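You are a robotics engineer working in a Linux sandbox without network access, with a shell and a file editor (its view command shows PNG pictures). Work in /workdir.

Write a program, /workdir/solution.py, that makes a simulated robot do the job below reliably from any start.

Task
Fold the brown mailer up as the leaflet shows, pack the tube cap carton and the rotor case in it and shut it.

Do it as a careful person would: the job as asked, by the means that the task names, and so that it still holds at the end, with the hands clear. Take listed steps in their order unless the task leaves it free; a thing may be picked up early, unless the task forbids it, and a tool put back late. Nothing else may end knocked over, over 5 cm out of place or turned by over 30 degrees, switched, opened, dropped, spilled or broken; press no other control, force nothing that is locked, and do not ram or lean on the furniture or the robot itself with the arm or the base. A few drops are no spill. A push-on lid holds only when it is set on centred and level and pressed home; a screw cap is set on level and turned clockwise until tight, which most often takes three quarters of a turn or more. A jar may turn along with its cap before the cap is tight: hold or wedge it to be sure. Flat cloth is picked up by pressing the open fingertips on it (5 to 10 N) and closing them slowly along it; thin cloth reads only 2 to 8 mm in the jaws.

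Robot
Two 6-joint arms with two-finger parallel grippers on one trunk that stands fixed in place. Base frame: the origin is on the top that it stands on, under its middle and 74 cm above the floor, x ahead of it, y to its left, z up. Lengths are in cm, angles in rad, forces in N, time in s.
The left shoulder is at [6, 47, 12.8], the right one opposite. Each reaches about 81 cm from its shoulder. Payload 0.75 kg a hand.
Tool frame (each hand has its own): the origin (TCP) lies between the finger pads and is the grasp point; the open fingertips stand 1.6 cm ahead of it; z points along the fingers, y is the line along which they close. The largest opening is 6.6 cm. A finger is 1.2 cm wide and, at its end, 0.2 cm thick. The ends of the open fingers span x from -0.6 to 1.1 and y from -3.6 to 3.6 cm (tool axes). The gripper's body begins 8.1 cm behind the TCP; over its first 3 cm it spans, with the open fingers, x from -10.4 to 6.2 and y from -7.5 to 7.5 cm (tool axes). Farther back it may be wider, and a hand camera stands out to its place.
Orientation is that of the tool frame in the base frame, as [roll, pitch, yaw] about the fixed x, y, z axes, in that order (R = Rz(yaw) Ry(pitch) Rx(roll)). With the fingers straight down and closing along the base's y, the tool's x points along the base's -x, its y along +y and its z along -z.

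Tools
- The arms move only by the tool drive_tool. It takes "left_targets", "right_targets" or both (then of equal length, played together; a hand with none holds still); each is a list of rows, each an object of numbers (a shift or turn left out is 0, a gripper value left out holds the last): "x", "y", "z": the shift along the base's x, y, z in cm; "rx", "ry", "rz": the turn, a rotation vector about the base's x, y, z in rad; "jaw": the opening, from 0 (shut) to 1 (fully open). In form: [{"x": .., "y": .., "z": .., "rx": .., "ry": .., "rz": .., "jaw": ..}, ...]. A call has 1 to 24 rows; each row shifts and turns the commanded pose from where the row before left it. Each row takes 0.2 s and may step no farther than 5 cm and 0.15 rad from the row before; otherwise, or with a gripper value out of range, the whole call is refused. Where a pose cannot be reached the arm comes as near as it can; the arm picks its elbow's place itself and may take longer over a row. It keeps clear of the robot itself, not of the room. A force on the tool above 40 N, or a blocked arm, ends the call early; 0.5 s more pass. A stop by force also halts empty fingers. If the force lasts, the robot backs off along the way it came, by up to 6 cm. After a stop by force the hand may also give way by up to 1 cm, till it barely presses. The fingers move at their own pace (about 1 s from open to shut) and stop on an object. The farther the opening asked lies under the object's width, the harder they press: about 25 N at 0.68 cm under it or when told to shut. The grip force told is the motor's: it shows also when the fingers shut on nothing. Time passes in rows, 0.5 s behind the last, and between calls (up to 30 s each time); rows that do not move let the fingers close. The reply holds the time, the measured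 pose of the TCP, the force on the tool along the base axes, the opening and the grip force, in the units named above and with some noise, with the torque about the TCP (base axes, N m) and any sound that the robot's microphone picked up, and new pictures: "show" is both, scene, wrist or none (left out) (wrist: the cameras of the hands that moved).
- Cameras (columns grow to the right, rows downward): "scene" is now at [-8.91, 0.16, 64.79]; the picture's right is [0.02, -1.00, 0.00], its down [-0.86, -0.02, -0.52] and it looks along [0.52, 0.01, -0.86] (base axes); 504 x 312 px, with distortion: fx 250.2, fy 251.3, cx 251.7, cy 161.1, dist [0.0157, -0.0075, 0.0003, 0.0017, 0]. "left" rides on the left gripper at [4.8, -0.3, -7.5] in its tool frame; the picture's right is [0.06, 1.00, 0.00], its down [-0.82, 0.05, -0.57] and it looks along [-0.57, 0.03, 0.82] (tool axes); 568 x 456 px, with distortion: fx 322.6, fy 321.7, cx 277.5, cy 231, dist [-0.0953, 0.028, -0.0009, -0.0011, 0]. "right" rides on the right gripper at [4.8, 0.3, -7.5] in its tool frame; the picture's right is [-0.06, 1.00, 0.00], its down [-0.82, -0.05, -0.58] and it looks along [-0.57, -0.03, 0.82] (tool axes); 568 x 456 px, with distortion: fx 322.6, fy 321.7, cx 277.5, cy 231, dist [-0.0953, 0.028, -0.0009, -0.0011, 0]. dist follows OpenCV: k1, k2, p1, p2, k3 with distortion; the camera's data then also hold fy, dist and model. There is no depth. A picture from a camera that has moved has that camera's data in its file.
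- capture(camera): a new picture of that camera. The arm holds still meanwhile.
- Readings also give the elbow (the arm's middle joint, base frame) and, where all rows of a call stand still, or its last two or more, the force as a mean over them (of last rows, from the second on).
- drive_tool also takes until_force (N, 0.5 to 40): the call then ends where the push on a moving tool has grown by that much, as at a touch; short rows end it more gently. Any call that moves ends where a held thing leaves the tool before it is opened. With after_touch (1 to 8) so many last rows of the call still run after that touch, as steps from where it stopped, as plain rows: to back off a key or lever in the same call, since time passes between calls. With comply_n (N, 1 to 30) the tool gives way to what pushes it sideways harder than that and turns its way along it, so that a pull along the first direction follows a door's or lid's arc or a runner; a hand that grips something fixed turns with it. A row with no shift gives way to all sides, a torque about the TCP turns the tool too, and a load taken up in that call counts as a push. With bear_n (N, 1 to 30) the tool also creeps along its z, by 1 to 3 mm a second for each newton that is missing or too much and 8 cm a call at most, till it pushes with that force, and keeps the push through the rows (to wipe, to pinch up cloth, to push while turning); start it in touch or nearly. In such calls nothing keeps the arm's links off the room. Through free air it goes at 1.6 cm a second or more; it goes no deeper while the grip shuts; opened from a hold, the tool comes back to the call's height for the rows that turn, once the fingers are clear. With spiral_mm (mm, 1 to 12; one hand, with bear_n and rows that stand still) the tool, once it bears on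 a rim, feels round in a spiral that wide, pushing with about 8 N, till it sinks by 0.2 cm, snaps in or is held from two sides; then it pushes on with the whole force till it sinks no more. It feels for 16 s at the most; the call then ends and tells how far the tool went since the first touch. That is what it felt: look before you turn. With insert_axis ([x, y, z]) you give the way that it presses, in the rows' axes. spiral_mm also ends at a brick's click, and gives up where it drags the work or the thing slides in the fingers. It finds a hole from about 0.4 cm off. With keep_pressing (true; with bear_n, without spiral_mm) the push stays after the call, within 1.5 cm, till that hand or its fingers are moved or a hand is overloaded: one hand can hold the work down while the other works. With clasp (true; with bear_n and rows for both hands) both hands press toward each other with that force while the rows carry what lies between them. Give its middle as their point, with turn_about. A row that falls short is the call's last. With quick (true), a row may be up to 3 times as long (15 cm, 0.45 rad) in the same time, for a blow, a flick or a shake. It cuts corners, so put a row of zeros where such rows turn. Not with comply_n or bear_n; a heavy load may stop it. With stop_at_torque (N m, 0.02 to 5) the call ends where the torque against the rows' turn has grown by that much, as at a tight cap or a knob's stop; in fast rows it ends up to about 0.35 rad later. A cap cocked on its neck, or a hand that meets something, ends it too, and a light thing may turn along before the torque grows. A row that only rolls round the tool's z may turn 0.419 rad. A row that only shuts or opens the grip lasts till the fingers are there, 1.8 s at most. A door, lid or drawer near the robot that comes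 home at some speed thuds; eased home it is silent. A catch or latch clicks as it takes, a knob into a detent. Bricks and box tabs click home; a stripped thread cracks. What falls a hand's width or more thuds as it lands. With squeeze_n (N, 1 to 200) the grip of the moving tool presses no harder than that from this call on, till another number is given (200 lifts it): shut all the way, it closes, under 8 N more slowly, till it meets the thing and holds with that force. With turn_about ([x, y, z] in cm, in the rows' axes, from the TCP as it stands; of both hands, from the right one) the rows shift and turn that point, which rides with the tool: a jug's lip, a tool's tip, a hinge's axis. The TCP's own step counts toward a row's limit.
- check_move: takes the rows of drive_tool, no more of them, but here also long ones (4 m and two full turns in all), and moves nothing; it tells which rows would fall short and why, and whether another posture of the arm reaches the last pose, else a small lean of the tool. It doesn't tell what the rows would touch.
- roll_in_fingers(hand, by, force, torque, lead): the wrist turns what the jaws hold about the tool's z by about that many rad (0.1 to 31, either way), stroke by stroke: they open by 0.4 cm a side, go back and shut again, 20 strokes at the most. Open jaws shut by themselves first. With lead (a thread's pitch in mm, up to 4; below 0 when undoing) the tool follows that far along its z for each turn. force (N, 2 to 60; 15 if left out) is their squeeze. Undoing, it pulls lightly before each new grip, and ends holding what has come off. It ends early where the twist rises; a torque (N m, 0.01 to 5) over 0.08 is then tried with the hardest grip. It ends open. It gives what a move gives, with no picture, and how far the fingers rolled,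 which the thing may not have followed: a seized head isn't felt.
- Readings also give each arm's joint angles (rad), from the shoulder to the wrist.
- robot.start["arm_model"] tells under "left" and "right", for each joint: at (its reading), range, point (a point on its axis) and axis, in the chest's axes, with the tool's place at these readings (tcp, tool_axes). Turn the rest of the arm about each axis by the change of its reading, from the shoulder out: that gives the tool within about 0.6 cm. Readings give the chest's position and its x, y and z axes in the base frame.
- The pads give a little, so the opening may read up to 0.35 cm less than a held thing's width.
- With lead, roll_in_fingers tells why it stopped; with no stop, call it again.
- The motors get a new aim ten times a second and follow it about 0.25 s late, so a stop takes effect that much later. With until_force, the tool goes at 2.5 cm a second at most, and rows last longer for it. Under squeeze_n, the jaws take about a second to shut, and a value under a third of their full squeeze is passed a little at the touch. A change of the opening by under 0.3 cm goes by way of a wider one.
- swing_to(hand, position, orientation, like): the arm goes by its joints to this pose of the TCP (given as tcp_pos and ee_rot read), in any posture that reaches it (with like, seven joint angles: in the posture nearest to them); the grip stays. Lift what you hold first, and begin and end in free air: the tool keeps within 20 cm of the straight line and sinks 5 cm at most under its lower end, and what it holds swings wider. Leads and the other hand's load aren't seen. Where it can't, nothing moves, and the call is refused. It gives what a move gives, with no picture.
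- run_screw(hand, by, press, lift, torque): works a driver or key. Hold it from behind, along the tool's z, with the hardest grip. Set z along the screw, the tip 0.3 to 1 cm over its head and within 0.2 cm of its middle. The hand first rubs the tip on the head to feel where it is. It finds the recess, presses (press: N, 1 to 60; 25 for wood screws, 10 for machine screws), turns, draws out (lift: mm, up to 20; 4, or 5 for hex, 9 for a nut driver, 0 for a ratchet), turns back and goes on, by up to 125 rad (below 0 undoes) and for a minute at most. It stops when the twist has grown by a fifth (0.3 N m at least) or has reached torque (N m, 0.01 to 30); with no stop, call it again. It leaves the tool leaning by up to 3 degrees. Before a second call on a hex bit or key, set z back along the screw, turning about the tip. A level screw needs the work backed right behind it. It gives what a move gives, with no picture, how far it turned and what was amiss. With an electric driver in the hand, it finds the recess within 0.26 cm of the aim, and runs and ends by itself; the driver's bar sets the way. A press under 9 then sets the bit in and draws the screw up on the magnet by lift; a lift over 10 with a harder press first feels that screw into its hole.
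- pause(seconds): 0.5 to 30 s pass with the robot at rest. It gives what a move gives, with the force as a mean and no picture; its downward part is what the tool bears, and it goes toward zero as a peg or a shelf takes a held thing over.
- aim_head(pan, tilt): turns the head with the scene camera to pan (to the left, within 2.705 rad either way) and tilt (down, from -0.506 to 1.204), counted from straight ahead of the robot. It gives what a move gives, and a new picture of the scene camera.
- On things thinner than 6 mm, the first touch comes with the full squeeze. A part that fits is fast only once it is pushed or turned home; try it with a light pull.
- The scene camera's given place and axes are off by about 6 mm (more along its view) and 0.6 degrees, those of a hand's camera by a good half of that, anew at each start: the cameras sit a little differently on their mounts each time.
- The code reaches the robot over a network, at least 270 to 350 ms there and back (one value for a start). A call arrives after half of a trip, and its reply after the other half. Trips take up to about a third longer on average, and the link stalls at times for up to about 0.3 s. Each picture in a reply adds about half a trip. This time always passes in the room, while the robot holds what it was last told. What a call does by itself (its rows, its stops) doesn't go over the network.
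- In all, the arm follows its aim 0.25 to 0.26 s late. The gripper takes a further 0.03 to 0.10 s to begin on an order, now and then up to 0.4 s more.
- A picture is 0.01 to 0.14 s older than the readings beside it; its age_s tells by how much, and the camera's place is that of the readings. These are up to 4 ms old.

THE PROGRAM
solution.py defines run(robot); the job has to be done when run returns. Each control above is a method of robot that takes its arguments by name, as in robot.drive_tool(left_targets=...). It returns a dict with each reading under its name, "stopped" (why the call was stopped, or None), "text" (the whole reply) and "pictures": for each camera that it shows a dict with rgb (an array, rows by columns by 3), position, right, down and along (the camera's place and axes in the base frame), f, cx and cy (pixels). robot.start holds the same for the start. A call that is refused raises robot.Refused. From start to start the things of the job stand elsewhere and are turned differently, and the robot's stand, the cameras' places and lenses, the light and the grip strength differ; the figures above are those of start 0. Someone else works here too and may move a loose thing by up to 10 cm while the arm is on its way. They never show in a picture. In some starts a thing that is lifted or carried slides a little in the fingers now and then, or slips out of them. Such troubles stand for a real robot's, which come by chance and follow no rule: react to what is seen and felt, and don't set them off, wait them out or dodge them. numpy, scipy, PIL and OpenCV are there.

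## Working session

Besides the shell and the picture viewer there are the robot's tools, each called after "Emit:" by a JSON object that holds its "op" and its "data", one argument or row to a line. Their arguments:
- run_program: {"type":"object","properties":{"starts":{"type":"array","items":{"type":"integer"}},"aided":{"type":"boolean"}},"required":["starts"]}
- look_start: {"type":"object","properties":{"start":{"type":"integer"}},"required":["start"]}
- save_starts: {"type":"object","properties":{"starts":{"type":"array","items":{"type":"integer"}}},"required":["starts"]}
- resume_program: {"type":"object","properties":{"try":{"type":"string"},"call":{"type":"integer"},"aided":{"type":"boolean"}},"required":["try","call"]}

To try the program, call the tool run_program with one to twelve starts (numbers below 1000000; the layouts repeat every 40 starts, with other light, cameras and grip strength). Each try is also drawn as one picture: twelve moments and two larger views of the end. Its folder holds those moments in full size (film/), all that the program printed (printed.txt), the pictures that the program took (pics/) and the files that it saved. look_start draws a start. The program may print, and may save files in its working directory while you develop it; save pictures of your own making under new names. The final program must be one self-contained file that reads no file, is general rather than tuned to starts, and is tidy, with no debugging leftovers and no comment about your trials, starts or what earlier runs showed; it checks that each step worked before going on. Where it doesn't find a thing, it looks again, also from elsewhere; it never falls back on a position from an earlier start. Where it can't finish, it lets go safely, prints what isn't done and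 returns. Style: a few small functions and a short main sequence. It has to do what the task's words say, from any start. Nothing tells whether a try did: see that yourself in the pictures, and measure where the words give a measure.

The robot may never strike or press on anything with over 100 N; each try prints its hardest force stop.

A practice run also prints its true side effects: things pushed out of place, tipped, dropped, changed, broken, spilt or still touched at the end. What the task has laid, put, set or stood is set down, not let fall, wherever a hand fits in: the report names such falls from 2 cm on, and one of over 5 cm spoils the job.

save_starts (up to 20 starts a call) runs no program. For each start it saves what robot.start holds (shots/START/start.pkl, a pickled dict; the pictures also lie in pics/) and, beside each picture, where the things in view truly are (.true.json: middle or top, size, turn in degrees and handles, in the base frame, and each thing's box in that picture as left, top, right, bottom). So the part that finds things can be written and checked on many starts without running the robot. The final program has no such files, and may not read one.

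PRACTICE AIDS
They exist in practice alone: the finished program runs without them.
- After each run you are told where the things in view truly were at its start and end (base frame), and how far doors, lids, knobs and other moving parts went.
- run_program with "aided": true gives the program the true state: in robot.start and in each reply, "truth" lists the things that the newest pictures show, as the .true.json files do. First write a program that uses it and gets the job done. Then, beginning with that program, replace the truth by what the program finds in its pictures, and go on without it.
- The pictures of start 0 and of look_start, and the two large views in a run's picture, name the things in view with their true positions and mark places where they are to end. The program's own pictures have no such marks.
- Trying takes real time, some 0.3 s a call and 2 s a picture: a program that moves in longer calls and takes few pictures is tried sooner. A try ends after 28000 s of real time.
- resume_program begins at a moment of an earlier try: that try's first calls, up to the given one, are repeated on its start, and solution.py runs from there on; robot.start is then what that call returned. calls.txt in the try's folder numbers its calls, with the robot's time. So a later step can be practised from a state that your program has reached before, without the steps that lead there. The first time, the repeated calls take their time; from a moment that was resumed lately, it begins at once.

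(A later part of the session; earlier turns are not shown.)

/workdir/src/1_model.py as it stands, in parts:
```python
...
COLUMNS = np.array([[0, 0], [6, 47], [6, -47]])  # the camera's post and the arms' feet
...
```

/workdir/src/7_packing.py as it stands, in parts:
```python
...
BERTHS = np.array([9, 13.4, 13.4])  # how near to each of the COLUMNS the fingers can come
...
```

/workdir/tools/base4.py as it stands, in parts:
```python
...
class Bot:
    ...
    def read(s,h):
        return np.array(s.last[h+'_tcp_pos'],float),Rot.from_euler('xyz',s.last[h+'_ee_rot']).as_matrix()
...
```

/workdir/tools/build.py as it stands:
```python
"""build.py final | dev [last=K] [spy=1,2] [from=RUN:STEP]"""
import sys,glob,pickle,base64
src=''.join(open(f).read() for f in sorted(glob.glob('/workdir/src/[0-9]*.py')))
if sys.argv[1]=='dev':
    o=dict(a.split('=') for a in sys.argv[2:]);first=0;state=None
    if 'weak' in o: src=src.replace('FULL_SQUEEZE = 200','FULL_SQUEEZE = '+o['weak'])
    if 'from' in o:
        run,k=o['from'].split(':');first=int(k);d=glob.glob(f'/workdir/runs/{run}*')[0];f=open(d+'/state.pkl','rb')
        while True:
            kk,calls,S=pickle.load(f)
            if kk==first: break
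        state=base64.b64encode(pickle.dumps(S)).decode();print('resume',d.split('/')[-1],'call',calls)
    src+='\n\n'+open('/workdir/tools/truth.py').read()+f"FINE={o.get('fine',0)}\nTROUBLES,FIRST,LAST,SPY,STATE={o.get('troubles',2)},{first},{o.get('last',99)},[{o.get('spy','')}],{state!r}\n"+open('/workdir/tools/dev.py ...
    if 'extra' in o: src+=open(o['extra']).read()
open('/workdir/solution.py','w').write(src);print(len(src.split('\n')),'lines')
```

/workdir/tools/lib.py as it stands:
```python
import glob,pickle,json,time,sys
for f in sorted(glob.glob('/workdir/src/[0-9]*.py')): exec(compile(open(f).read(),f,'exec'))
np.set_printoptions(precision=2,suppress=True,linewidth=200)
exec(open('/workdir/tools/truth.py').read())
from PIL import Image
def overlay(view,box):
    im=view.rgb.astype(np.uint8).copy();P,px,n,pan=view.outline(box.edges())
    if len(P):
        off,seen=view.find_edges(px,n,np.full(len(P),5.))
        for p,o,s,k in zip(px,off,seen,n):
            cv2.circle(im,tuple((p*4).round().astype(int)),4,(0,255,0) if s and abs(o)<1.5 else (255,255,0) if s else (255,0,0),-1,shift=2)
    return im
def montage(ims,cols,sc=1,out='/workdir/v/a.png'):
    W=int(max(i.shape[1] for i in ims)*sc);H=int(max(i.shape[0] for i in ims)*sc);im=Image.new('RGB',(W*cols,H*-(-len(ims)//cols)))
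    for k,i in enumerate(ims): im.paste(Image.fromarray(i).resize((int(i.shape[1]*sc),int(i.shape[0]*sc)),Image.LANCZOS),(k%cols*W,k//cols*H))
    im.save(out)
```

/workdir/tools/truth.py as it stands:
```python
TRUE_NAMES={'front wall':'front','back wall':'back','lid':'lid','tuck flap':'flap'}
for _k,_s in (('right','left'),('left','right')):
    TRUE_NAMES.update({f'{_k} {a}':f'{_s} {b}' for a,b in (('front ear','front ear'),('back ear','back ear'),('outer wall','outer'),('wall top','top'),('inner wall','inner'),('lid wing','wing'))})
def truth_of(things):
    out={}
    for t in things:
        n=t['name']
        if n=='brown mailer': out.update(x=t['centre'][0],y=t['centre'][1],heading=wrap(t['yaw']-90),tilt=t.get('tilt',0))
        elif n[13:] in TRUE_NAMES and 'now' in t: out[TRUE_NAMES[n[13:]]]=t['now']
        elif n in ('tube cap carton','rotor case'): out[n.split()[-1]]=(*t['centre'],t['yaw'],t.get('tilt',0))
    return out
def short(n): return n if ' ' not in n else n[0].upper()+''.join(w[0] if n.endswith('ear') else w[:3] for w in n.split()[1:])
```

```bash
cd /workdir && cat src/7_packing.py
```

```text
# ---------------------------------------------------------------- picking and packing

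SEARCH_POSES = [LOOKOUT, (22, 32, 27, 0, -10, 0), (26, 22, 24, 0, 10, 100), (14, 20, 26, 0, -10, 180)]
BERTHS = np.array([9, 13.4, 13.4])  # how near to each of the COLUMNS the fingers can come
TURNING_PLACE = np.array([17, 27, 0, 0])  # where the left hand can turn clear of the COLUMNS and the open lid
ITEM_SQUEEZE = 15


def find_items(job, *names):
    """These items' poses (x, y, z of the foot, heading), looked for from one place after another."""
    best = dict.fromkeys(names, (0, None))
    for pose in SEARCH_POSES:
        for view in job.look_from(*pose):
            best = {name: max(best[name], spot_item(view, name), key=lambda found: found[0]) for name in names}
        if all(score > 0.65 for score, _ in best.values()):
            break
    for name, (score, _) in best.items():
        if score < 0.45:
            raise Trouble(f'the {name} was not found')
    return [place for _, place in best.values()]


def item_grip(place, rise=0.):
    """The fingertips' point and axes, in the base frame, for holding an item at this pose."""
    return place[:3] + (0.65 + rise) * Z, turn(Z, place[3]) @ lean(15, 0, V)


def room(hand, place):
    """How much room the robot's own columns leave the hand at this grip; it needs least when it leans away."""
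    point, axes = item_grip(place)
    if any(inverse(hand, point + rise * Z - axes @ TIP, axes, 1) is None for rise in (0, 9)):
        return -np.inf
    away = place[:2] - COLUMNS
    extra = np.interp(abs(wrap(place[3] - bearing(away))), [0, 70, 140, 180], [0, 7, 7, 20])
    return np.min(norm(away, axis=1) - BERTHS - extra)


def look_closely(job, hand, name, place, over):
    """The item's exact pose, as the hand sees it from above the pose `over`."""
    job.play({hand: job.route(hand, job.fixed(*item_grip(over, 9)))}, 2, 'wrist')
    score, place = spot_item(job.sight.views(job.reply)[0], name, place)
    if score < 0.45:
        raise Trouble(f'the {name} is not where it was')
    return place


def pull_clear(job, hand, name, place):
    """Slide an item away from the nearest column, with the fingertips on the far corner of its top."""
    column, berth = min(zip(COLUMNS, BERTHS), key=lambda pair: norm(place[:2] - pair[0]))

    def on_top(pulled):
        corners = grid([-1, 1], [-1, 1]) * (SIZES[name][:2] / 2 - 1.2) @ turn(Z, place[3])[:2, :2].T
        corner = max(place[:2] + corners - column, key=norm)
        return np.r_[column + unit(corner) * (max(norm(corner), berth - 1.5) + pulled), 0, bearing(corner)]

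    place = look_closely(job, hand, name, place, on_top(0))
    start, end = (job.fixed(*item_grip(on_top(pulled), 1.15), jaw=0.8) for pulled in (0, 7))
    job.move(hand, start._replace(point=start.point + 7 * Z), Goal(start.point + Z),
             Goal(start.point, force=-4 * Z, stride=0.3), Goal(end.point, force=-4 * Z, stride=0.8))
    release(job, hand)


def bear(job, hand, name, plan, wait=0, show='none'):
    """Run a plan with an item in the hand, and make sure that it is still there."""
    job.play({hand: plan}, wait, show, stops=0)
    if job.width(hand) < SIZES[name][1] - 0.8:
        raise Trouble(f'the {name} slipped out of the {hand} hand')


def pick(job, name, place):
    """Lift the item by its long sides. Returns the hand and the pose at which the item lay."""
    hand = 'left' if place[1] > 0 else 'right'

    def merit(grip):
        failures = sum(norm((grip - tried) * [1, 1, 0, 0.1]) < 2 for tried in job.grips)
        return min(room(hand, grip), 0), -(failures // 2), -abs(grip[3])

    for _ in range(3):
        place = max((np.r_[place[:3], wrap(place[3] + half)] for half in (0, 180)), key=merit)
        if room(hand, place) >= 0:
            break
        pull_clear(job, hand, name, place)
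        place, = find_items(job, name)
    job.grips.append(place)
    place = look_closely(job, hand, name, place, place)
    grip = job.fixed(*item_grip(place))
    job.move(hand, grip._replace(point=grip.point + 3.5 * Z), grip._replace(stride=0.8), wait=0)
    job.grip(hand, SIZES[name][1] - 0.6, SIZES[name][1] + 0.4, squeeze=ITEM_SQUEEZE)
    bear(job, hand, name, job.plan(hand, [Goal(grip.point + 3 * Z, stride=0.8)]))
    return hand, place


def carry_low(job, hand, name, place, show='none'):
    bear(job, hand, name, job.route(hand, job.fixed(*item_grip(place, 3), jaw=0)), show=show)


def put(job, hand, name, place, over=3):
    """Lower the held item onto this pose from `over` cm above it, and let go if it gets there."""
    grip = job.fixed(*item_grip(place), jaw=0)
    above = grip._replace(point=grip.point + over * Z)
    bear(job, hand, name, job.plan(hand, [above, Goal(grip.point + Z, stride=1.2),
                                          Goal(grip.point, force=-3 * Z, stride=0.3)]), wait=1)
    if job.lag(hand)[2] > 0.9:
        bear(job, hand, name, job.plan(hand, [above]))
        return False
    job.move(hand, Goal(job.pose(hand, measured=True)[0]), Goal(jaw=job.width(hand) + 0.8), wait=2)
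    job.move(hand, Goal(grip.point + 3 * Z, stride=1), Goal(grip.point + 11 * Z), wait=2, show='wrist',
             squeeze_n=FULL_SQUEEZE)
    return True


def swept(box):
    """Points (x, y) that the blank's edge passes on its way to the station and beyond it."""
    start = np.array([box['x'], box['y'], wrap(box['heading'])])
    turned = [[min(start[0], 14), 0, np.clip(start[2], -64, 64)]] if abs(start[2]) > 64 else []
    ghost, points = Mailer(), [[LIFTING_X - 16.5, 21, 0]]
    for x, y, heading in between([start, *turned, [FLAT_X, 0, 0], [LIFTING_X, 0, 0]], 8):
        ghost.set(x=x, y=y, heading=heading)
        points += [edge[0][::3] for edge in ghost.edges()]
    return np.vstack(points)[:, :2]


def make_room(job):
    """Set aside the items that lie where the blank or the hands have to pass."""
    places, way = find_items(job, *SIZES), swept(job.box)
    for i, name in enumerate(SIZES):
        place, other = places[i], places[1 - i]
        if norm(way - place[:2], axis=1).min() < 6.5:
            spots = grid(np.arange(0., 27), np.sign(place[1]) * np.arange(20., 39))
            gaps = [norm(spots[:, None] - points, axis=2).min(1) - least
                    for points, least in ((way, 8.5), (COLUMNS, 21.5), (other[None, :2], 11))]
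            best = np.argmax(np.min(gaps, axis=0).clip(max=0) - 0.02 * norm(spots - place[:2], axis=1))
            hand, _ = pick(job, name, place)
            places[i] = np.r_[spots[best], 0, 0]
            carry_low(job, hand, name, places[i])
            if not put(job, hand, name, places[i]):
                raise Trouble(f'the {name} could not be set aside')
            job.survey()


def stow(job, name, place):
    """Lay the item lengthwise on the mailer's floor, beside the other one. Returns where it is then seen."""
    hand, origin = pick(job, name, place)
    box, s = job.box, SIDE[hand]
    aside, side = TURNING_PLACE * [1, s, 1, 1], -sum(job.packed.values()) or s
    inside = np.r_[box.to_base([-0.3, side * (5.6 - 0.63 * SIZES[name][1]), 0.3]), box['heading']]
    beside = np.r_[box.to_base([1, 16 * s, 0]), box['heading']]
    rise = [Goal(box.from_base(beside[:3]) + 8.3 * Z)]
    bear(job, hand, name, job.plan(hand, [Goal(job.pose(hand)[0] + max(0, 10 - origin[0]) * U)]))
    carry_low(job, hand, name, aside)
    carry_low(job, hand, name, beside, show='scene')
    job.sight.glance(job.sight.views(job.reply), [])
    bear(job, hand, name, job.plan(hand, rise))
    if not put(job, hand, name, inside, over=7.4):
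        bear(job, hand, name, job.plan(hand, rise))
        carry_low(job, hand, name, aside)
        put(job, hand, name, aside)
        raise Trouble(f'the {name} did not go down into the mailer')
    score, place = spot_item(job.sight.views(job.reply)[0], name, inside)
    if score < 0.3:
        raise Trouble(f'the {name} is not seen in the mailer')
    return place


def lies_in(box, place):
    return np.all(abs(box.from_base(place[:3])[:2]) < [4, 6])


def pack(job, name):
    """Put the item into the mailer, and make sure that it lies where the mailer then stands."""
    place, = find_items(job, name)
    if not lies_in(job.box, place):
        place = stow(job, name, place)
        job.survey()
    if not lies_in(job.box, place):
        raise Trouble(f'the {name} lies outside the mailer')
    job.packed[name] = np.sign(job.box.from_base(place[:3])[1])
```

```bash
cd /workdir && cat src/4_moves.py && cat tools/drypack.py && wc -l src/*.py solution.py
```

```text
# ---------------------------------------------------------------- moving

OPEN = 6.6
FULL_SQUEEZE = 200
ROWS_PER_CALL = 24
ARM_ALOFT, FOREARM_UP = np.array([0.6, -0.41, 1.75]), np.array([0, -0.15, -0.3, 0, 0, 0])


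class Goal(NamedTuple):
    """A pose of the fingertips, with the opening and the push to have there; None keeps what is."""
    point: np.ndarray = None
    axes: np.ndarray = None
    jaw: float = None
    force: np.ndarray = 0 * Z
    stride: float = 2.


class Arm:
    """What one arm was last told, in its true joint angles."""

    def __init__(self, hand, reply):
        self.hand, self.offsets, self.tip, self.jaw = hand, np.zeros(6), TIP, OPEN
        self.halt(reply)

    def measured(self, reply):
        return read_joints(reply, self.hand) + self.offsets

    def halt(self, reply):
        """Take note of a stop, which leaves the commanded pose only roughly known."""
        self.q, self.way, self.force, self.unsure = self.measured(reply), np.zeros(6), 0 * Z, True
        self.command = forward(self.hand, self.q - self.offsets + lead(self.hand, self.q, self.way))

    def row(self, q, force, jaw):
        """The row that brings the soft joints to q, with this push at the fingertips."""
        self.way = np.clip(self.way + (q - self.q) / 0.002, -1, 1)
        self.q, self.force, self.jaw = q, force, jaw
        push = force @ jacobian(self.hand, q, self.tip)[:3] / STIFFNESS
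        place, rotation = forward(self.hand, q - self.offsets + lead(self.hand, q, self.way) + push)
        shift, twist = place - self.command[0], rotvec(rotation @ self.command[1].T)
        share = 1 / max(1, norm(shift) / 4.95, norm(twist) / 0.149)
        self.command = self.command[0] + share * shift, spin(share * twist) @ self.command[1]
        values = np.r_[share * shift, share * twist, np.clip(jaw / OPEN, 0, 1)]
        return dict(zip(('x', 'y', 'z', 'rx', 'ry', 'rz', 'jaw'), values.tolist()))


class Job:
    """The robot, what is known about the mailer and the items, and moves in the mailer's frame."""

    def __init__(self, robot):
        self.robot, self.reply, self.box = robot, robot.start, Mailer()
        self.sight = Sight(self.box)
        self.arms = {hand: Arm(hand, self.reply) for hand in SIDE}
        self.packed, self.grips, self.clicks = {}, [], 0

    def call(self, control, **arguments):
        try:
            self.reply = getattr(self.robot, control)(**arguments)
        except self.robot.Refused as refusal:
            raise Trouble(f'{control} was refused: {refusal}') from None
        self.clicks += 'click' in self.reply['text']

    def width(self, hand):
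        return self.reply[f'{hand}_grip_width']

    def pose(self, hand, measured=False):
        """The fingertips' place and axes as last told, or as measured."""
        arm = self.arms[hand]
        place, rotation = forward(hand, arm.measured(self.reply) if measured else arm.q)
        return self.box.from_base(place + rotation @ arm.tip), self.box.axes.T @ rotation

    def lag(self, hand):
        return self.pose(hand, measured=True)[0] - self.pose(hand)[0]

    def fixed(self, point, axes, jaw=OPEN):
        """The goal for a pose that is given in the base frame."""
        return Goal(self.box.from_base(point), self.box.axes.T @ axes, jaw)

    def joints(self, hand, point, axes, wrist):
        rotation = self.box.axes @ axes
        q = inverse(hand, self.box.to_base(point) - rotation @ self.arms[hand].tip, rotation, wrist)
        if q is None:
            raise Trouble(f'the {hand} hand cannot reach')
        return q

    def plan(self, hand, goals):
        """The joint angles, push and opening for each row of straight moves through these goals."""
        arm, plan = self.arms[hand], []
        last = Goal(*self.pose(hand), arm.jaw, arm.force @ self.box.axes)
        for goal in goals:
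            goal = Goal(*(old if new is None else new for old, new in zip(last, goal)))
            shift, twist, push = goal.point - last.point, rotvec(goal.axes @ last.axes.T), goal.force - last.force
            count = 1 + int(max(norm(shift) / goal.stride, norm(twist) / 0.11, norm(push) / 5))
            for k in np.arange(1, count + 1) / count:
                q = self.joints(hand, last.point + k * shift, spin(k * twist) @ last.axes, np.sign(arm.q[4]))
                plan.append((q, self.box.axes @ (last.force + k * push), last.jaw + k * (goal.jaw - last.jaw)))
            last = goal
        if abs(np.diff([arm.q] + [q for q, _, _ in plan], axis=0)).max() > 0.8:
            raise Trouble(f'the {hand} wrist cannot follow')
        return plan

    def route(self, hand, goal, tip=TIP, wrist=1):
        """A plan that goes by the joints through free air. Where the arm needs a swing, it comes from above."""
        arm, plan = self.arms[hand], []
        arm.tip = tip
        stations = [self.joints(hand, goal.point, goal.axes, wrist)]
        if arm.unsure or wrist * arm.q[4] < 0:
            stations.insert(0, stations[0] + FOREARM_UP)
            self.swing(hand, np.r_[ARM_ALOFT, stations[0][3:]])
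        for start, end in zip([arm.q] + stations, stations):
            poses = [forward(hand, q) for q in np.linspace(start, end, 21)]
            count = 1 + int(20 * max(max(norm(b[0] - a[0]) / 4, norm(rotvec(b[1] @ a[1].T)) / 0.13)
                                     for a, b in zip(poses, poses[1:])))
            plan += [(q, 0 * Z, goal.jaw) for q in np.linspace(start, end, count + 1)[1:]]
        return plan

    def swing(self, hand, q):
        arm = self.arms[hand]
        place, rotation = forward(hand, q - arm.offsets)
        self.call('swing_to', hand=hand, position=place.tolist(), like=np.insert(q, 2, 0).tolist(),
                  orientation=Rotation.from_matrix(rotation).as_euler('xyz').tolist())
        if self.reply['stopped']:
            self.halt()
            raise Trouble(self.reply['stopped'])
        arm.way, arm.q, arm.command, arm.unsure = np.sign(q - arm.q), q, (place, rotation), False

    def halt(self):
        for arm in self.arms.values():
            arm.halt(self.reply)

    def play(self, plans, wait=1, show='none', stops=3, **options):
        """Run these hands' plans together. Go on after a harmless stop; raise Trouble after any other."""
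        count = max(map(len, plans.values())) + wait
        plans = {hand: plan + plan[-1:] * (count - len(plan)) for hand, plan in plans.items()}
        for first in range(0, count, ROWS_PER_CALL):
            end = first + ROWS_PER_CALL
            rows = {f'{hand}_targets': [self.arms[hand].row(*state) for state in plan[first:end]]
                    for hand, plan in plans.items()}
            self.call('drive_tool', **rows, **options, show=show if end >= count else 'none')
            stopped, cut = self.reply['stopped'], re.search(r'row (\d+).*', self.reply['text'])
            if stopped or cut:
                reached = first + (int(cut[1]) - 1 if cut else 0)
                rest = {hand: plans[hand][reached:] if hand in plans else [(arm.q, arm.force, arm.jaw)]
                        for hand, arm in self.arms.items()}
                self.halt()
                if not stopped:  # a row that only falls short leaves the pushes on
                    for hand, arm in self.arms.items():
                        arm.row(arm.q, rest[hand][0][1], arm.jaw)
                if not stops or (stopped and 'left the tool' not in stopped):
                    raise Trouble(stopped or cut[0])
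                return self.play(rest, 1, show, stops - 1, **options)

    def move(self, hand, *goals, **options):
        self.play({hand: self.plan(hand, goals)}, **options)

    def to_post(self, hand, x, y, z, forward_lean, outward_lean, roll):
        """The route to a pose for looking, which is given for the left hand and mirrored for the right."""
        s = SIDE[hand]
        axes = lean(forward_lean, s * outward_lean, s * U) @ turn(Z, s * roll)
        return self.route(hand, self.fixed([x, s * y, z], axes))

    def look_from(self, *pose):
        self.play({hand: self.to_post(hand, *pose) for hand in SIDE}, 2, 'both')
        return self.sight.views(self.reply)

    def survey(self, folds=()):
        """Take the hands out of the way, and measure where the mailer is and how far these folds stand."""
        self.sight.follow(self.look_from(*LOOKOUT), folds)

    def approach(self, hand, goal, tip=TIP, wrist=1, folds=()):
        """Travel to a goal near the mailer and measure the mailer once more from there."""
        self.play({hand: self.route(hand, goal, tip, wrist)}, 2, 'wrist')
        self.sight.glance(self.sight.views(self.reply), folds)

    def grip(self, hand, least=0.1, most=0.7, force=0 * Z, squeeze=FULL_SQUEEZE):
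        """Shut the jaws, and make sure by their width that they hold the right thing."""
        self.move(hand, Goal(jaw=0, force=force), wait=1, squeeze_n=squeeze)
        if not least < self.width(hand) < most:
            raise Trouble(f'the {hand} hand missed its grip')
"""drypack.py [x,y,heading | N]: dry run of pack() alone from item poses; prints the least clearances"""
import sys,io,contextlib,re as _re
ARG=sys.argv[1];sys.argv=['x','-q']
src=open('/workdir/tools/dry.py').read();exec(src[:src.index('for L in (eval')])
start=pickle.load(open('/workdir/shots/37/start.pkl','rb'))
def one_case(x,y,h,bx=26.1,by=-.6,bh=-3.5,name='carton'):
    global stub,PREV,T
    T={name:(x,y,0,h),'case':(99,99,0,0)};stub=Stub(start);job=Job(stub);b=job.box
    for s in SIDE: b.set(s,outer=90,top=90,inner=90,front_ear=90,back_ear=90,wing=95)
    b.set(x=bx,y=by,heading=bh,front=90,back=88,lid=-28,flap=65);PREV={};HELD.update(left=.25,right=.25)
    with contextlib.redirect_stdout(io.StringIO()): job.survey()
    out=io.StringIO()
    with contextlib.redirect_stdout(out):
        try: pack(job,name)
        except Trouble as t: print('TROUBLE',t)
    return [l for l in out.getvalue().split('\n') if l and not _re.search(r'put1?:\d+<put',l)]
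if ',' in ARG: print(*one_case(*eval(ARG)),sep='\n')
else:
    rng=np.random.default_rng(1);n=0
    while n<int(ARG):
        x,y,h=rng.uniform(0,34),rng.uniform(15,47)*rng.choice([-1,1]),rng.uniform(-180,180)
        if norm(np.array([x,y])-COLUMNS,axis=1).min()<14.5: continue
        n+=1;L=[l for l in one_case(x,y,h,25.5+rng.uniform(-1.5,1.5),rng.uniform(-1.5,1.5),rng.uniform(-6,6)) if _re.search('B:|f:|TROUBLE|lim|hand|post',l)]
        if L: print(f'{x:.0f},{y:.0f},{h:.0f}',*[l[:150] for l in L],sep='\n    ')
   305 src/1_model.py
   282 src/2_sight.py
    49 src/3_items.py
   180 src/4_moves.py
   154 src/5_skills.py
   302 src/6_steps.py
   179 src/7_packing.py
    65 src/8_main.py
  1495 solution.py
  3011 total
```

```bash
cd /workdir && grep -n "def room" -A 9 v/final_088.py; grep -n "COLUMNS =" -B1 -A2 src/*.py; cat src/8_main.py; cat src/3_items.py; sed -n 150,282p src/2_sight.py
```

```text
1301:def room(hand, place):
1302-    """How much room the robot's own columns leave the hand at this grip; it needs least when it leans away."""
1303-    point, axes = item_grip(place)
1304-    if any(inverse(hand, point + rise * Z - axes @ TIP, axes, 1) is None for rise in (0, 9)):
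1305-        return -np.inf
1306-    away = place[:2] - COLUMNS
1307-    return np.min(norm(away, axis=1) - BERTHS - abs(wrap(place[3] - bearing(away))).clip(max=70) / 10)
1308-
1309-
1310-def look_closely(job, hand, name, place, over):
src/1_model.py-106-TIP = np.array([0, 0, 1.6])
src/1_model.py:107:COLUMNS = np.array([[0, 0], [6, 47], [6, -47]])  # the camera's post and the arms' feet
src/1_model.py-108-STIFFNESS = np.array([215, 265, 227, 30, 37, 30]) * 100.       # N cm per rad
src/1_model.py-109-STICTION = np.array([1.67, 3.45, 7.8, 2.49, 3.11, 2.71]) / 1000  # rad


# ---------------------------------------------------------------- the job

# What to do, with which hand or item, and how far it must leave the folds bent at least (0: only measure).
STEPS = [
    *[(crease_inner_wall, hand, named(hand, inner=13)) for hand in SIDE],
    (crease_front_wall, 'right', named(front=13)),
    (fold_front_wall, 'right', named(front=62)),
    (crease_wing, 'left', named(left_wing=12)),
    (fold_back_wall, 'left', named(back=65, lid=-20, left_wing=0)),
    *[(fold_ears, hand, named(hand, back_ear=65, front_ear=65, wing=0)) for hand in SIDE],
    *[step for hand in SIDE for step in ((raise_side, hand, named(hand, outer=25, top=30, inner=0)),
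                                         (roll_side, hand, named(hand, outer=80, top=0, inner=0)))],
    (fold_flap, 'left', named(flap=50)),
    *[(fold_wing, hand, named(hand, wing=80)) for hand in SIDE],
    *[(pack, name, {}) for name in SIZES],
    (shut_lid, 'right', named(lid=83, front=86, flap=0)),
]


def let_go(job):
    """Set down what the hands carry, open them and draw them back."""
    for hand, arm in job.arms.items():
        try:
            while arm.jaw == 0 and job.width(hand) > 3 and job.pose(hand)[0][2] > 1 and job.lag(hand)[2] < 0.6:
                job.move(hand, Goal(job.pose(hand)[0] - 0.6 * Z))
            release(job, hand, min(OPEN, job.width(hand) + 2), 3)
        except Trouble as trouble:
            print(f'The {hand} hand could not draw back: {trouble}.')


def attempt(job, step, subject, least):
    """Do one step and check it by eye; where it goes wrong, let go, look again and repeat it."""
    for slack in np.repeat([1.5, 1], 5):
        before, complaint = dict(job.box.state), None
        try:
            if job.box['back'] < 45:
                make_room(job)
            square_up(job, slack)
            step(job, subject)
            job.survey(list(least))
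        except Trouble as trouble:
            complaint = trouble
            let_go(job)
            job.box.state.update({fold: before[fold] for fold in FOLDS})
            job.survey(list(least))
        bent = all(job.box[fold] * np.sign(angle) >= abs(angle) for fold, angle in least.items())
        if bent and (least or not complaint):
            return
        print(f'{step.__name__} ({subject}): {complaint or "it did not take"}.')
    raise Trouble(f'{step.__name__} ({subject}) keeps failing')


def run(robot):
    job, remaining = Job(robot), list(STEPS)
    try:
        calibrate(job)
        while remaining:
            attempt(job, *remaining[0])
            remaining.pop(0)
        print('The mailer is folded, packed and shut.')
    except Trouble as trouble:
        let_go(job)
        print(f'Stopped: {trouble}. Not done:', ', '.join(f'{step.__name__} ({what})' for step, what, _ in remaining))


# ---------------------------------------------------------------- the items

SIZES = {'carton': np.array([8.0, 4.8, 1.8]), 'case': np.array([7.2, 4.4, 1.8])}


def item_layers(view, name):
    """A picture's tint, where it could show the item, and where it shows the case's blue or the carton's green."""
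    redder, warmer = np.moveaxis(view.tint, -1, 0)
    blue = np.clip((redder - warmer) / 0.1 - 1.5, 0, 1)
    if name == 'case':
        return np.float32(np.dstack([blue / 10, blue, blue]))
    face = (1 - blue) * (1 - view.card) * (view.light > 0.2)
    return np.float32(np.dstack([redder, face, face * np.clip(-redder / 0.08 - 1.2, 0, 1)]))


def item_scores(view, name, layers, poses, gap):
    """For each pose (x, y, z of the foot, heading): how clearly its four edges show, and the colour along one."""
    half, height = SIZES[name][:2] / 2, SIZES[name][2]
    outward = np.array([1, 1j, -1, -1j])[:, None]
    rim = outward * (np.tile(half, 2)[:, None] + 1j * np.tile(half[::-1], 2)[:, None] * np.linspace(-0.8, 0.8, 7))
    x, y, foot, heading = poses.T[:, :, None, None]
    turned = np.exp(1j * np.radians(heading))
    rim, outward = x + 1j * y + rim * turned, outward * turned
    top = np.broadcast_to(foot + height, rim.shape)
    outline = np.where(((complex(*view.origin[:2]) - rim) / outward).real < 0, top, foot)
    lines = (rim - gap * outward, outline), (rim + gap * outward, outline), (rim - outward / 2, top)
    inside, outside, border = (sample(layers, view.project(np.stack([xy.real, xy.imag, z], -1))) for xy, z in lines)
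    edges = np.clip(abs(inside - outside)[..., 0] / 0.05 - 0.3, 0, 1) * inside[..., 1]
    return edges.mean(axis=(1, 2)) * np.clip(2.5 * border[:, 1::2, :, 2].mean(2).max(1), 0.1, 1)


def spot_item(view, name, near=None):
    """The item's score and pose in a picture, anywhere on the table or close to the pose `near`."""
    layers = item_layers(view, name)
    if near is None:
        poses = grid(np.arange(-6., 40), np.arange(-54., 55), [0], [0])
        poses = poses[(norm(poses[:, None, :2] - COLUMNS, axis=2).min(1) > 8)
                      & (norm(poses[:, :2] - view.origin[:2], axis=1) < 1.5 * view.origin[2])]
        ring = np.array([turn(Z, angle) @ (1.8 * (U + Z)) for angle in range(0, 360, 45)])
        hits = sample(layers, view.project(poses[:, :3] + ring[:, None]))[..., 2].sum(0)
        trials = [poses[np.argsort(hits)[-500:]] + [0, 0, 0, heading] for heading in range(0, 180, 15)]
        near = np.vstack(trials)[np.argmax([item_scores(view, name, layers, part, 0.7) for part in trials])]
    steps = np.arange(-3, 4)
    for stride in (0.7, 0.4, 0.2, 0.08):
        poses = near + grid(steps, steps, [0], 12 * steps) * stride
        near = poses[item_scores(view, name, layers, poses, 0.05 + stride).argmax()]
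    return item_scores(view, name, layers, near[None], 0.5)[0], near
        """The reply's pictures, with the scene camera's last."""
        return [View(camera, reply, self.errors, self.table) for camera in sorted(reply['pictures'])]

    def doubt(self, names, amount):
        for name in names:
            self.covariance[self.slots[name], self.slots[name]] += amount ** 2

    def doubt_place(self, amount):
        self.doubt('xy', amount)
        self.doubt(['heading'], 4 * amount)

    def evidence(self, view, narrowing):
        """The normal equations that one picture gives for the whole state."""
        points, pixels, outward, panels = view.outline(self.box.edges())
        if len(points) < 8:
            return 0 * self.covariance, 0 * self.covariance[0]
        slope = np.stack([np.sum((view.project(points + 0.01 * axis) - pixels) * outward, 1) for axis in (U, V, Z)], 1)
        wrench = 100 * np.hstack([np.cross(points, slope), slope])
        rows = np.zeros((len(points), len(self.covariance)))
        rows[:, CAMERA_SLOTS[view.camera]] = -wrench @ view.twists.T
        rows[:, len(self.errors):] = wrench @ self.box.twists().T * MOVED_BY[panels]
        noise = np.hypot(0.7, 0.05 * norm(wrench[:, 3:], axis=1))
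        spread = np.sqrt(np.sum(rows @ self.covariance * rows, 1))
        reach = np.minimum(3 * spread, 60) * narrowing + 3 * noise
        offset, seen = view.find_edges(pixels, outward, reach)
        weight = seen / (noise ** 2 + (reach - 3 * noise) ** 2 / 9) / (1 + (offset / (0.4 * reach)) ** 2)
        shake = wrench @ view.twists[-6:].T * PICTURE_DOUBT
        weighted = weight[:, None] * shake
        left = rows.T * weight - rows.T @ weighted @ np.linalg.solve(np.eye(6) + shake.T @ weighted, weighted.T)
        return left @ rows, left @ offset

    def fit(self, views):
        """Bring the estimate into line with the mailer's outline in these pictures."""
        prior = now = np.r_[self.errors, list(self.box.state.values())]
        for narrowing in (1, 0.7, 0.45, 0.25, 0.12, 0.05, 0, 0):
            for view in views:
                view.correct(self.errors)
            information, pull = map(sum, zip(*[self.evidence(view, narrowing) for view in views]))
            gain = np.eye(len(now)) + self.covariance @ information
            now = now + np.linalg.solve(gain, self.covariance @ pull + prior - now)
            self.errors = now[:len(self.errors)]
            self.box.state.update(zip(self.box.state, now[len(self.errors):]))
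        self.covariance = np.linalg.solve(gain, self.covariance)

    def agreement(self, views):
        """The share of card among what shows where the mailer is believed to be."""
        card, clear = sum(view.cover(self.box.edges()) for view in views)
        return (card + 40) / (card + clear + 40)

    def scan(self, views, name, values, caution=0):
        """Give one entry of the state that of these values which covers the most card."""
        believed, scores = self.box[name], {}
        for value in [believed, *values]:
            self.box.state[name] = value
            edges = self.box.edges()
            card, clear = sum(view.cover(edges) for view in views)
            scores[value] = card - clear - caution * (clear + 0.3 * min(abs(value - believed), 30))
        self.box.state[name] = max(scores, key=scores.get)
        return max(scores.values())

    def settle(self, views, strides=(2, 1, 0.5)):
        """Shift and turn the estimate till it covers the card."""
        for stride in strides:
            for name, size in (('x', stride), ('y', stride), ('heading', 4 * stride)):
                score = self.scan(views, name, self.box[name] + size * np.array([-1, 1]))
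        return score

    def locate(self, views, headings=range(-180, 180, 12)):
        """Search the whole table for a place where the mailer covers more card than it does now."""
        box, scene = self.box, views[-1]
        pixels = scene.project(grid(np.arange(-20, 61), np.arange(-30, 31), [0]).reshape(81, 61, 3))
        seen = sample(scene.card - scene.clear, pixels)
        found, guesses = [(self.settle(views) + 10, box['x'], box['y'], box['heading'])], []
        for heading in headings:
            box.set(x=20, y=0, heading=heading)
            shape = sample(scene.silhouette(box.edges()), pixels).astype(np.float32)
            match = cv2.filter2D(seen, -1, shape, borderType=cv2.BORDER_CONSTANT)[24:57, 10:51]
            x, y = np.unravel_index(match.argmax(), match.shape)
            guesses.append((match.max(), x + 4., y - 20., heading))
        for _, x, y, heading in sorted(guesses)[-4:]:
            box.set(x=x, y=y, heading=heading)
            found.append((self.settle(views), box['x'], box['y'], box['heading']))
        box.set(**dict(zip(('x', 'y', 'heading'), max(found)[1:])))
        self.doubt_place(1.5)

    def calibrate(self, shots):
        """Learn the cameras' errors from several sets of views of the flat blank; tell whether they agree."""
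        self.table, self.errors = {}, np.zeros(len(CAMERA_DOUBT))
        self.covariance = np.diag(np.r_[CAMERA_DOUBT, np.zeros(len(self.box.state))] ** 2)
        shots = list(shots)
        wrists, scene = [view for shot in shots for view in shot[:-1]], shots[-1][-1]
        self.locate([scene])
        self.fit([scene])
        for views in zip(*shots):  # a sunlit table looks warmer than it is, which card in the shade gives away
            tints = np.vstack([CARD_TINT, *(view.card_tints(self.box.edges()) for view in views)])
            excess = np.minimum(np.percentile(tints, 15, axis=0) - CARD_TINT, 0)
            self.table[views[0].camera] += excess
            for view in views:
                view.classify(excess)
        self.fit(wrists)
        misfits = [view.misfit(self.box.edges()) for view in wrists]
        return np.median(misfits) < 2 and sorted(misfits)[-2] < 5

    def refit(self, views, folds, amount):
        """Fit the mailer alone, with a doubt of `amount` cm in its place and most of all in these folds."""
        self.covariance = 0 * self.covariance
        self.doubt_place(amount)
        self.doubt(['front', 'back', 'lid', 'flap', 'left wing', 'right wing'], 3 * amount)
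        self.doubt(folds, 12 * amount)
        self.fit(views)

    def follow(self, views, folds):
        """Measure the mailer after a step that may have moved it, and left these folds at any angle."""
        box, believed, lost, found = self.box, dict(self.box.state), self.agreement(views) < 0.88, {}
        for share in (1, 0.5) if lost and folds else (1,):
            box.state.update(believed, **{name: share * believed[name] for name in folds})
            if lost:
                self.locate(views, believed['heading'] + np.arange(-60, 61, 12))
            for _ in range(2):
                for name in folds:
                    self.scan(views, name, np.arange(-48, 130, 6), caution=1)
                score = self.settle(views)
            found[score + 50 * share] = dict(box.state)
        box.state.update(found[max(found)])
        self.refit(views, folds, 0.5)
        for side in SIDE:
            if self.box.latched(side):
                self.box.set(side, outer=90, top=90, inner=90, front_ear=90, back_ear=90)

    def glance(self, views, folds):
        if self.agreement(views) < 0.62:
            raise Trouble('the mailer is not where it was')
        self.refit(views, folds, 0.25)
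```

```bash
cd /workdir && python3 - <<'E'
p='src/7_packing.py';s=open(p).read()
s=s.replace("""BERTHS = np.array([9, 13.4, 13.4])  # how near to each of the COLUMNS the fingers can come
""","""BERTHS = np.array([9, 13.4, 13.4])  # how near to each of the COLUMNS the fingers can come
WIDEST_BERTHS = np.array([16, 33.4, 33.4])  # the same where the hand leans toward them
""")
s=s.replace("    return np.min(norm(away, axis=1) - BERTHS - extra)\n","    return np.min(norm(away, axis=1) - np.minimum(BERTHS + extra, WIDEST_BERTHS))\n")
open(p,'w').write(s)
E
awk 'length>120' src/*.py; echo A; python3 tools/drypack.py 1.4,23.2,73; echo B; timeout 500 python3 tools/drypack.py 100
```

```text
A

B
1,32,-158
    21  look_from:164<find_items:16<pick:86 l {post: 0.0}
13,15,-28
    10  look_closely:43<pick:88<stow:146 l {f:lid: 0.3, B:flap: 0.9, f:flap: 0.4, f:Lwin: 0.8}
    14  pick:90<stow:146<pack:176 l {B:lid: -0.1, B:flap: -0.1, B:Lwin: -0.0}
    16  pick:91<stow:146<pack:176 l {B:lid: 0.0, B:Lwin: 0.4}
    18  bear:68<pick:92<stow:146 l {B:lid: -0.1, B:flap: -0.0, B:Lwin: -0.1}
    19  bear:68<stow:152<pack:176 l {B:lid: -0.1, B:flap: 0.1, B:Lwin: -0.1}
17,-16,-2
    10  look_closely:43<pick:88<stow:146 r {B:flap: 0.9}
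    14  pick:90<stow:146<pack:176 r {B:lid: -0.1, B:flap: -0.0, B:Rwin: -0.1}
    17  pick:91<stow:146<pack:176 r {B:lid: 0.1, B:Rwin: -0.1}
    18  bear:68<pick:92<stow:146 r {B:lid: -0.1, B:flap: -0.0, B:Rwin: -0.1}
    20  bear:68<stow:152<pack:176 r {B:lid: 0.2, B:flap: -0.0, B:Rwin: -0.1}
1,-29,-8
    21  look_from:164<find_items:16<pick:86 r {post: -1.8}
5,-16,-111
    19  bear:68<stow:152<pack:176 r {B:lid: -0.1, B:flap: 0.1, B:Rwin: 0.9}
    20  bear:68<carry_low:97<stow:153 r {B:lid: -0.1, B:flap: -0.1, B:Rwin: -0.1}
21,-16,67
    13  pick:90<stow:146<pack:176 r {B:lid: 0.8, B:Rwin: 0.6}
    15  pick:91<stow:146<pack:176 r {B:lid: 0.8, B:Rwin: 0.6}
    17  bear:68<pick:92<stow:146 r {B:Rwin: 0.7}
    19  bear:68<stow:152<pack:176 r {B:Rwin: 0.9}
16,-18,47
    13  pick:90<stow:146<pack:176 r {B:lid: 0.3, B:flap: 0.5, B:Rwin: -0.1}
    16  pick:91<stow:146<pack:176 r {B:Rwin: -0.1}
    18  bear:68<pick:92<stow:146 r {B:lid: 0.3, B:flap: 0.5, B:Rwin: -0.1}
    19  bear:68<stow:152<pack:176 r {B:lid: 0.5, B:flap: 0.6, B:Rwin: -0.1}
    20  bear:68<carry_low:97<stow:153 r {B:lid: 0.5, B:flap: 0.7, B:Rwin: 0.7}
2,-22,-130
    19  bear:68<stow:152<pack:176 r {B:lid: 0.2, B:flap: 0.4, B:Rwin: 0.4}
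7,30,41
    13  pull_clear:61<pull_clear:78<pick:85 l {post: 0.7}
    18  release:22<pull_clear:63<pull_clear:78 l {post: -0.5}
9,28,-10
    13  pull_clear:61<pull_clear:78<pick:85 l {B:lid: -0.1, B:flap: -0.1, B:Lwin: -0.1}
    18  release:22<pull_clear:63<pull_clear:78 l {B:lid: -0.1, B:flap: -0.1, B:Lwin: -0.1}
5,-29,-23
    13  pull_clear:61<pull_clear:78<pick:85 r {post: -0.9}
    18  release:22<pull_clear:63<pull_clear:78 r {post: -2.1}
    20  look_from:164<find_items:16<pick:86 r {post: -1.8}
8,18,92
    20  bear:68<carry_low:97<stow:153 l {B:lid: -0.1, B:flap: -0.1, B:Lwin: -0.1}
13,31,-115
    13  pull_clear:61<pull_clear:78<pick:85 l {B:lid: 0.1, B:Lwin: -0.1}
    18  release:22<pull_clear:63<pull_clear:78 l {B:lid: 0.1, B:flap: 0.2, B:Lwin: -0.1}
12,-32,37
    13  pull_clear:61<pull_clear:78<pick:85 r {B:Rwin: 0.2}
    18  release:22<pull_clear:63<pull_clear:78 r {B:Rwin: 0.2}
6,17,133
    10  look_closely:43<pick:88<stow:146 l {B:flap: 0.5}
    13  pick:90<stow:146<pack:176 l {B:lid: -0.1, B:flap: -0.1, B:Lwin: -0.1}
    16  pick:91<stow:146<pack:176 l {B:lid: -0.1, B:flap: 0.6, B:Lwin: 0.2}
    18  bear:68<pick:92<stow:146 l {B:lid: -0.1, B:flap: -0.1, B:Lwin: -0.0}
    19  bear:68<stow:152<pack:176 l {B:lid: -0.1, B:flap: -0.1, B:Lwin: -0.1}
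    21  bear:68<carry_low:97<stow:153 l {B:Lwin: 0.2}
3,19,74
    10  look_closely:43<pick:88<stow:146 l {post: -1.0}
    13  pick:90<stow:146<pack:176 l {post: -1.0}
    16  pick:91<stow:146<pack:176 l {post: -1.0}
    17  bear:68<pick:92<stow:146 l {post: -1.0}
    19  bear:68<stow:152<pack:176 l {post: -0.4}
    21  bear:68<carry_low:97<stow:153 l {B:lid: 0.1, B:flap: -0.1, B:Lwin: -0.0}
```

```bash
cd /workdir && timeout 560 python3 tools/dry.py 0,15,25,37 -q 2>&1 | cut -c1-170 | tail -70
```

```text
SWING sinks 0.0 off 16.3467165911674
669  fold_wing:235 l {B:Lwin: 1.0}
689  pinch:116<pinch_front:149<hold_front:153 l {B:Lwin: 0.7}
691  pinch:117<pinch_front:149<hold_front:153 l {B:Lwin: 0.7}
693  carry:133<hold_front:154<fold_wing:227 l {B:Lwin: 0.7}
701  carry:133<fold_wing:230 l {B:Lwin: 0.7}
SWING sinks 0.0 off 16.346716590500485
718  fold_wing:235 r {B:Rwin: 1.0}
725  release:22<fold_wing:238 l {B:Lwin: 0.7}
727  release:22<fold_wing:239 l {B:Lwin: 0.7}
   pull carton [18.4 31.3]
The mailer is folded, packed and shut.
layout 15
309  carry:133<fold_back_wall:86 l {table: 0.7}
323  carry:133<fold_back_wall:89 l {B:Linn: 0.5}
SWING sinks 0.0 off 16.413051983206685
355  carry:133<fold_ears:102 l {B:lid: 0.5}
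423  carry:133<fold_ears:102 r {B:lid: 0.5}
511  carry:133<raise_side:124 l {B:Linn: 0.8}
598  carry:133<raise_side:124 r {B:front: 0.3, B:back: 0.8, B:lid: 0.7, B:Rwin: 0.9, B:Rinn: 0.8}
SWING sinks 0.0 off 16.3467165911674
719  fold_wing:235 l {B:Lwin: 1.0}
739  pinch:116<pinch_front:149<hold_front:153 l {B:Lwin: 0.7}
741  pinch:117<pinch_front:149<hold_front:153 l {B:Lwin: 0.7}
743  carry:133<hold_front:154<fold_wing:227 l {B:Lwin: 0.7}
751  carry:133<fold_wing:230 l {B:Lwin: 0.7}
SWING sinks 0.0 off 16.346716590500485
768  fold_wing:235 r {B:Rwin: 1.0}
775  release:22<fold_wing:238 l {B:Lwin: 0.7}
777  release:22<fold_wing:239 l {B:Lwin: 0.7}
The mailer is folded, packed and shut.
layout 25
   put case (4.2, -16.1) -> [  5. -21.]
280  carry:133<fold_back_wall:86 l {table: 0.7}
294  carry:133<fold_back_wall:89 l {B:Linn: 0.5}
SWING sinks 0.0 off 16.413051983206703
326  carry:133<fold_ears:102 l {B:lid: 0.5}
394  carry:133<fold_ears:102 r {B:lid: 0.5}
482  carry:133<raise_side:124 l {B:Linn: 0.8}
569  carry:133<raise_side:124 r {B:front: 0.3, B:back: 0.8, B:lid: 0.7, B:Rwin: 0.9, B:Rinn: 0.8}
SWING sinks 0.0 off 16.3467165911674
690  fold_wing:235 l {B:Lwin: 1.0}
710  pinch:116<pinch_front:149<hold_front:153 l {B:Lwin: 0.7}
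712  pinch:117<pinch_front:149<hold_front:153 l {B:Lwin: 0.7}
714  carry:133<hold_front:154<fold_wing:227 l {B:Lwin: 0.7}
722  carry:133<fold_wing:230 l {B:Lwin: 0.7}
SWING sinks 0.0 off 16.346716590500485
739  fold_wing:235 r {B:Rwin: 1.0}
746  release:22<fold_wing:238 l {B:Lwin: 0.7}
749  release:22<fold_wing:239 l {B:Lwin: 0.7}
The mailer is folded, packed and shut.
layout 37
256  carry:133<fold_back_wall:86 l {table: 0.7}
271  carry:133<fold_back_wall:89 l {B:Linn: 0.5}
SWING sinks 0.0 off 16.413051983206685
302  carry:133<fold_ears:102 l {B:lid: 0.5}
370  carry:133<fold_ears:102 r {B:lid: 0.5}
459  carry:133<raise_side:124 l {B:Linn: 0.8}
545  carry:133<raise_side:124 r {B:front: 0.3, B:back: 0.8, B:lid: 0.7, B:Rwin: 0.9, B:Rinn: 0.8}
SWING sinks 0.0 off 16.3467165911674
667  fold_wing:235 l {B:Lwin: 1.0}
687  pinch:116<pinch_front:149<hold_front:153 l {B:Lwin: 0.7}
689  pinch:117<pinch_front:149<hold_front:153 l {B:Lwin: 0.7}
690  carry:133<hold_front:154<fold_wing:227 l {B:Lwin: 0.7}
698  carry:133<fold_wing:230 l {B:Lwin: 0.7}
SWING sinks 0.0 off 16.346716590500485
715  fold_wing:235 r {B:Rwin: 1.0}
723  release:22<fold_wing:238 l {B:Lwin: 0.7}
725  release:22<fold_wing:239 l {B:Lwin: 0.7}
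The mailer is folded, packed and shut.
```

```bash
cd /workdir && python3 tools/build.py final && cp solution.py v/final_089.py && python3 -m py_compile solution.py && python3 -m pyflakes solution.py 2>&1 | head; wc -l solution.py
```

```text
1518 lines
python3.13: No module named pyflakes
1517 solution.py
```

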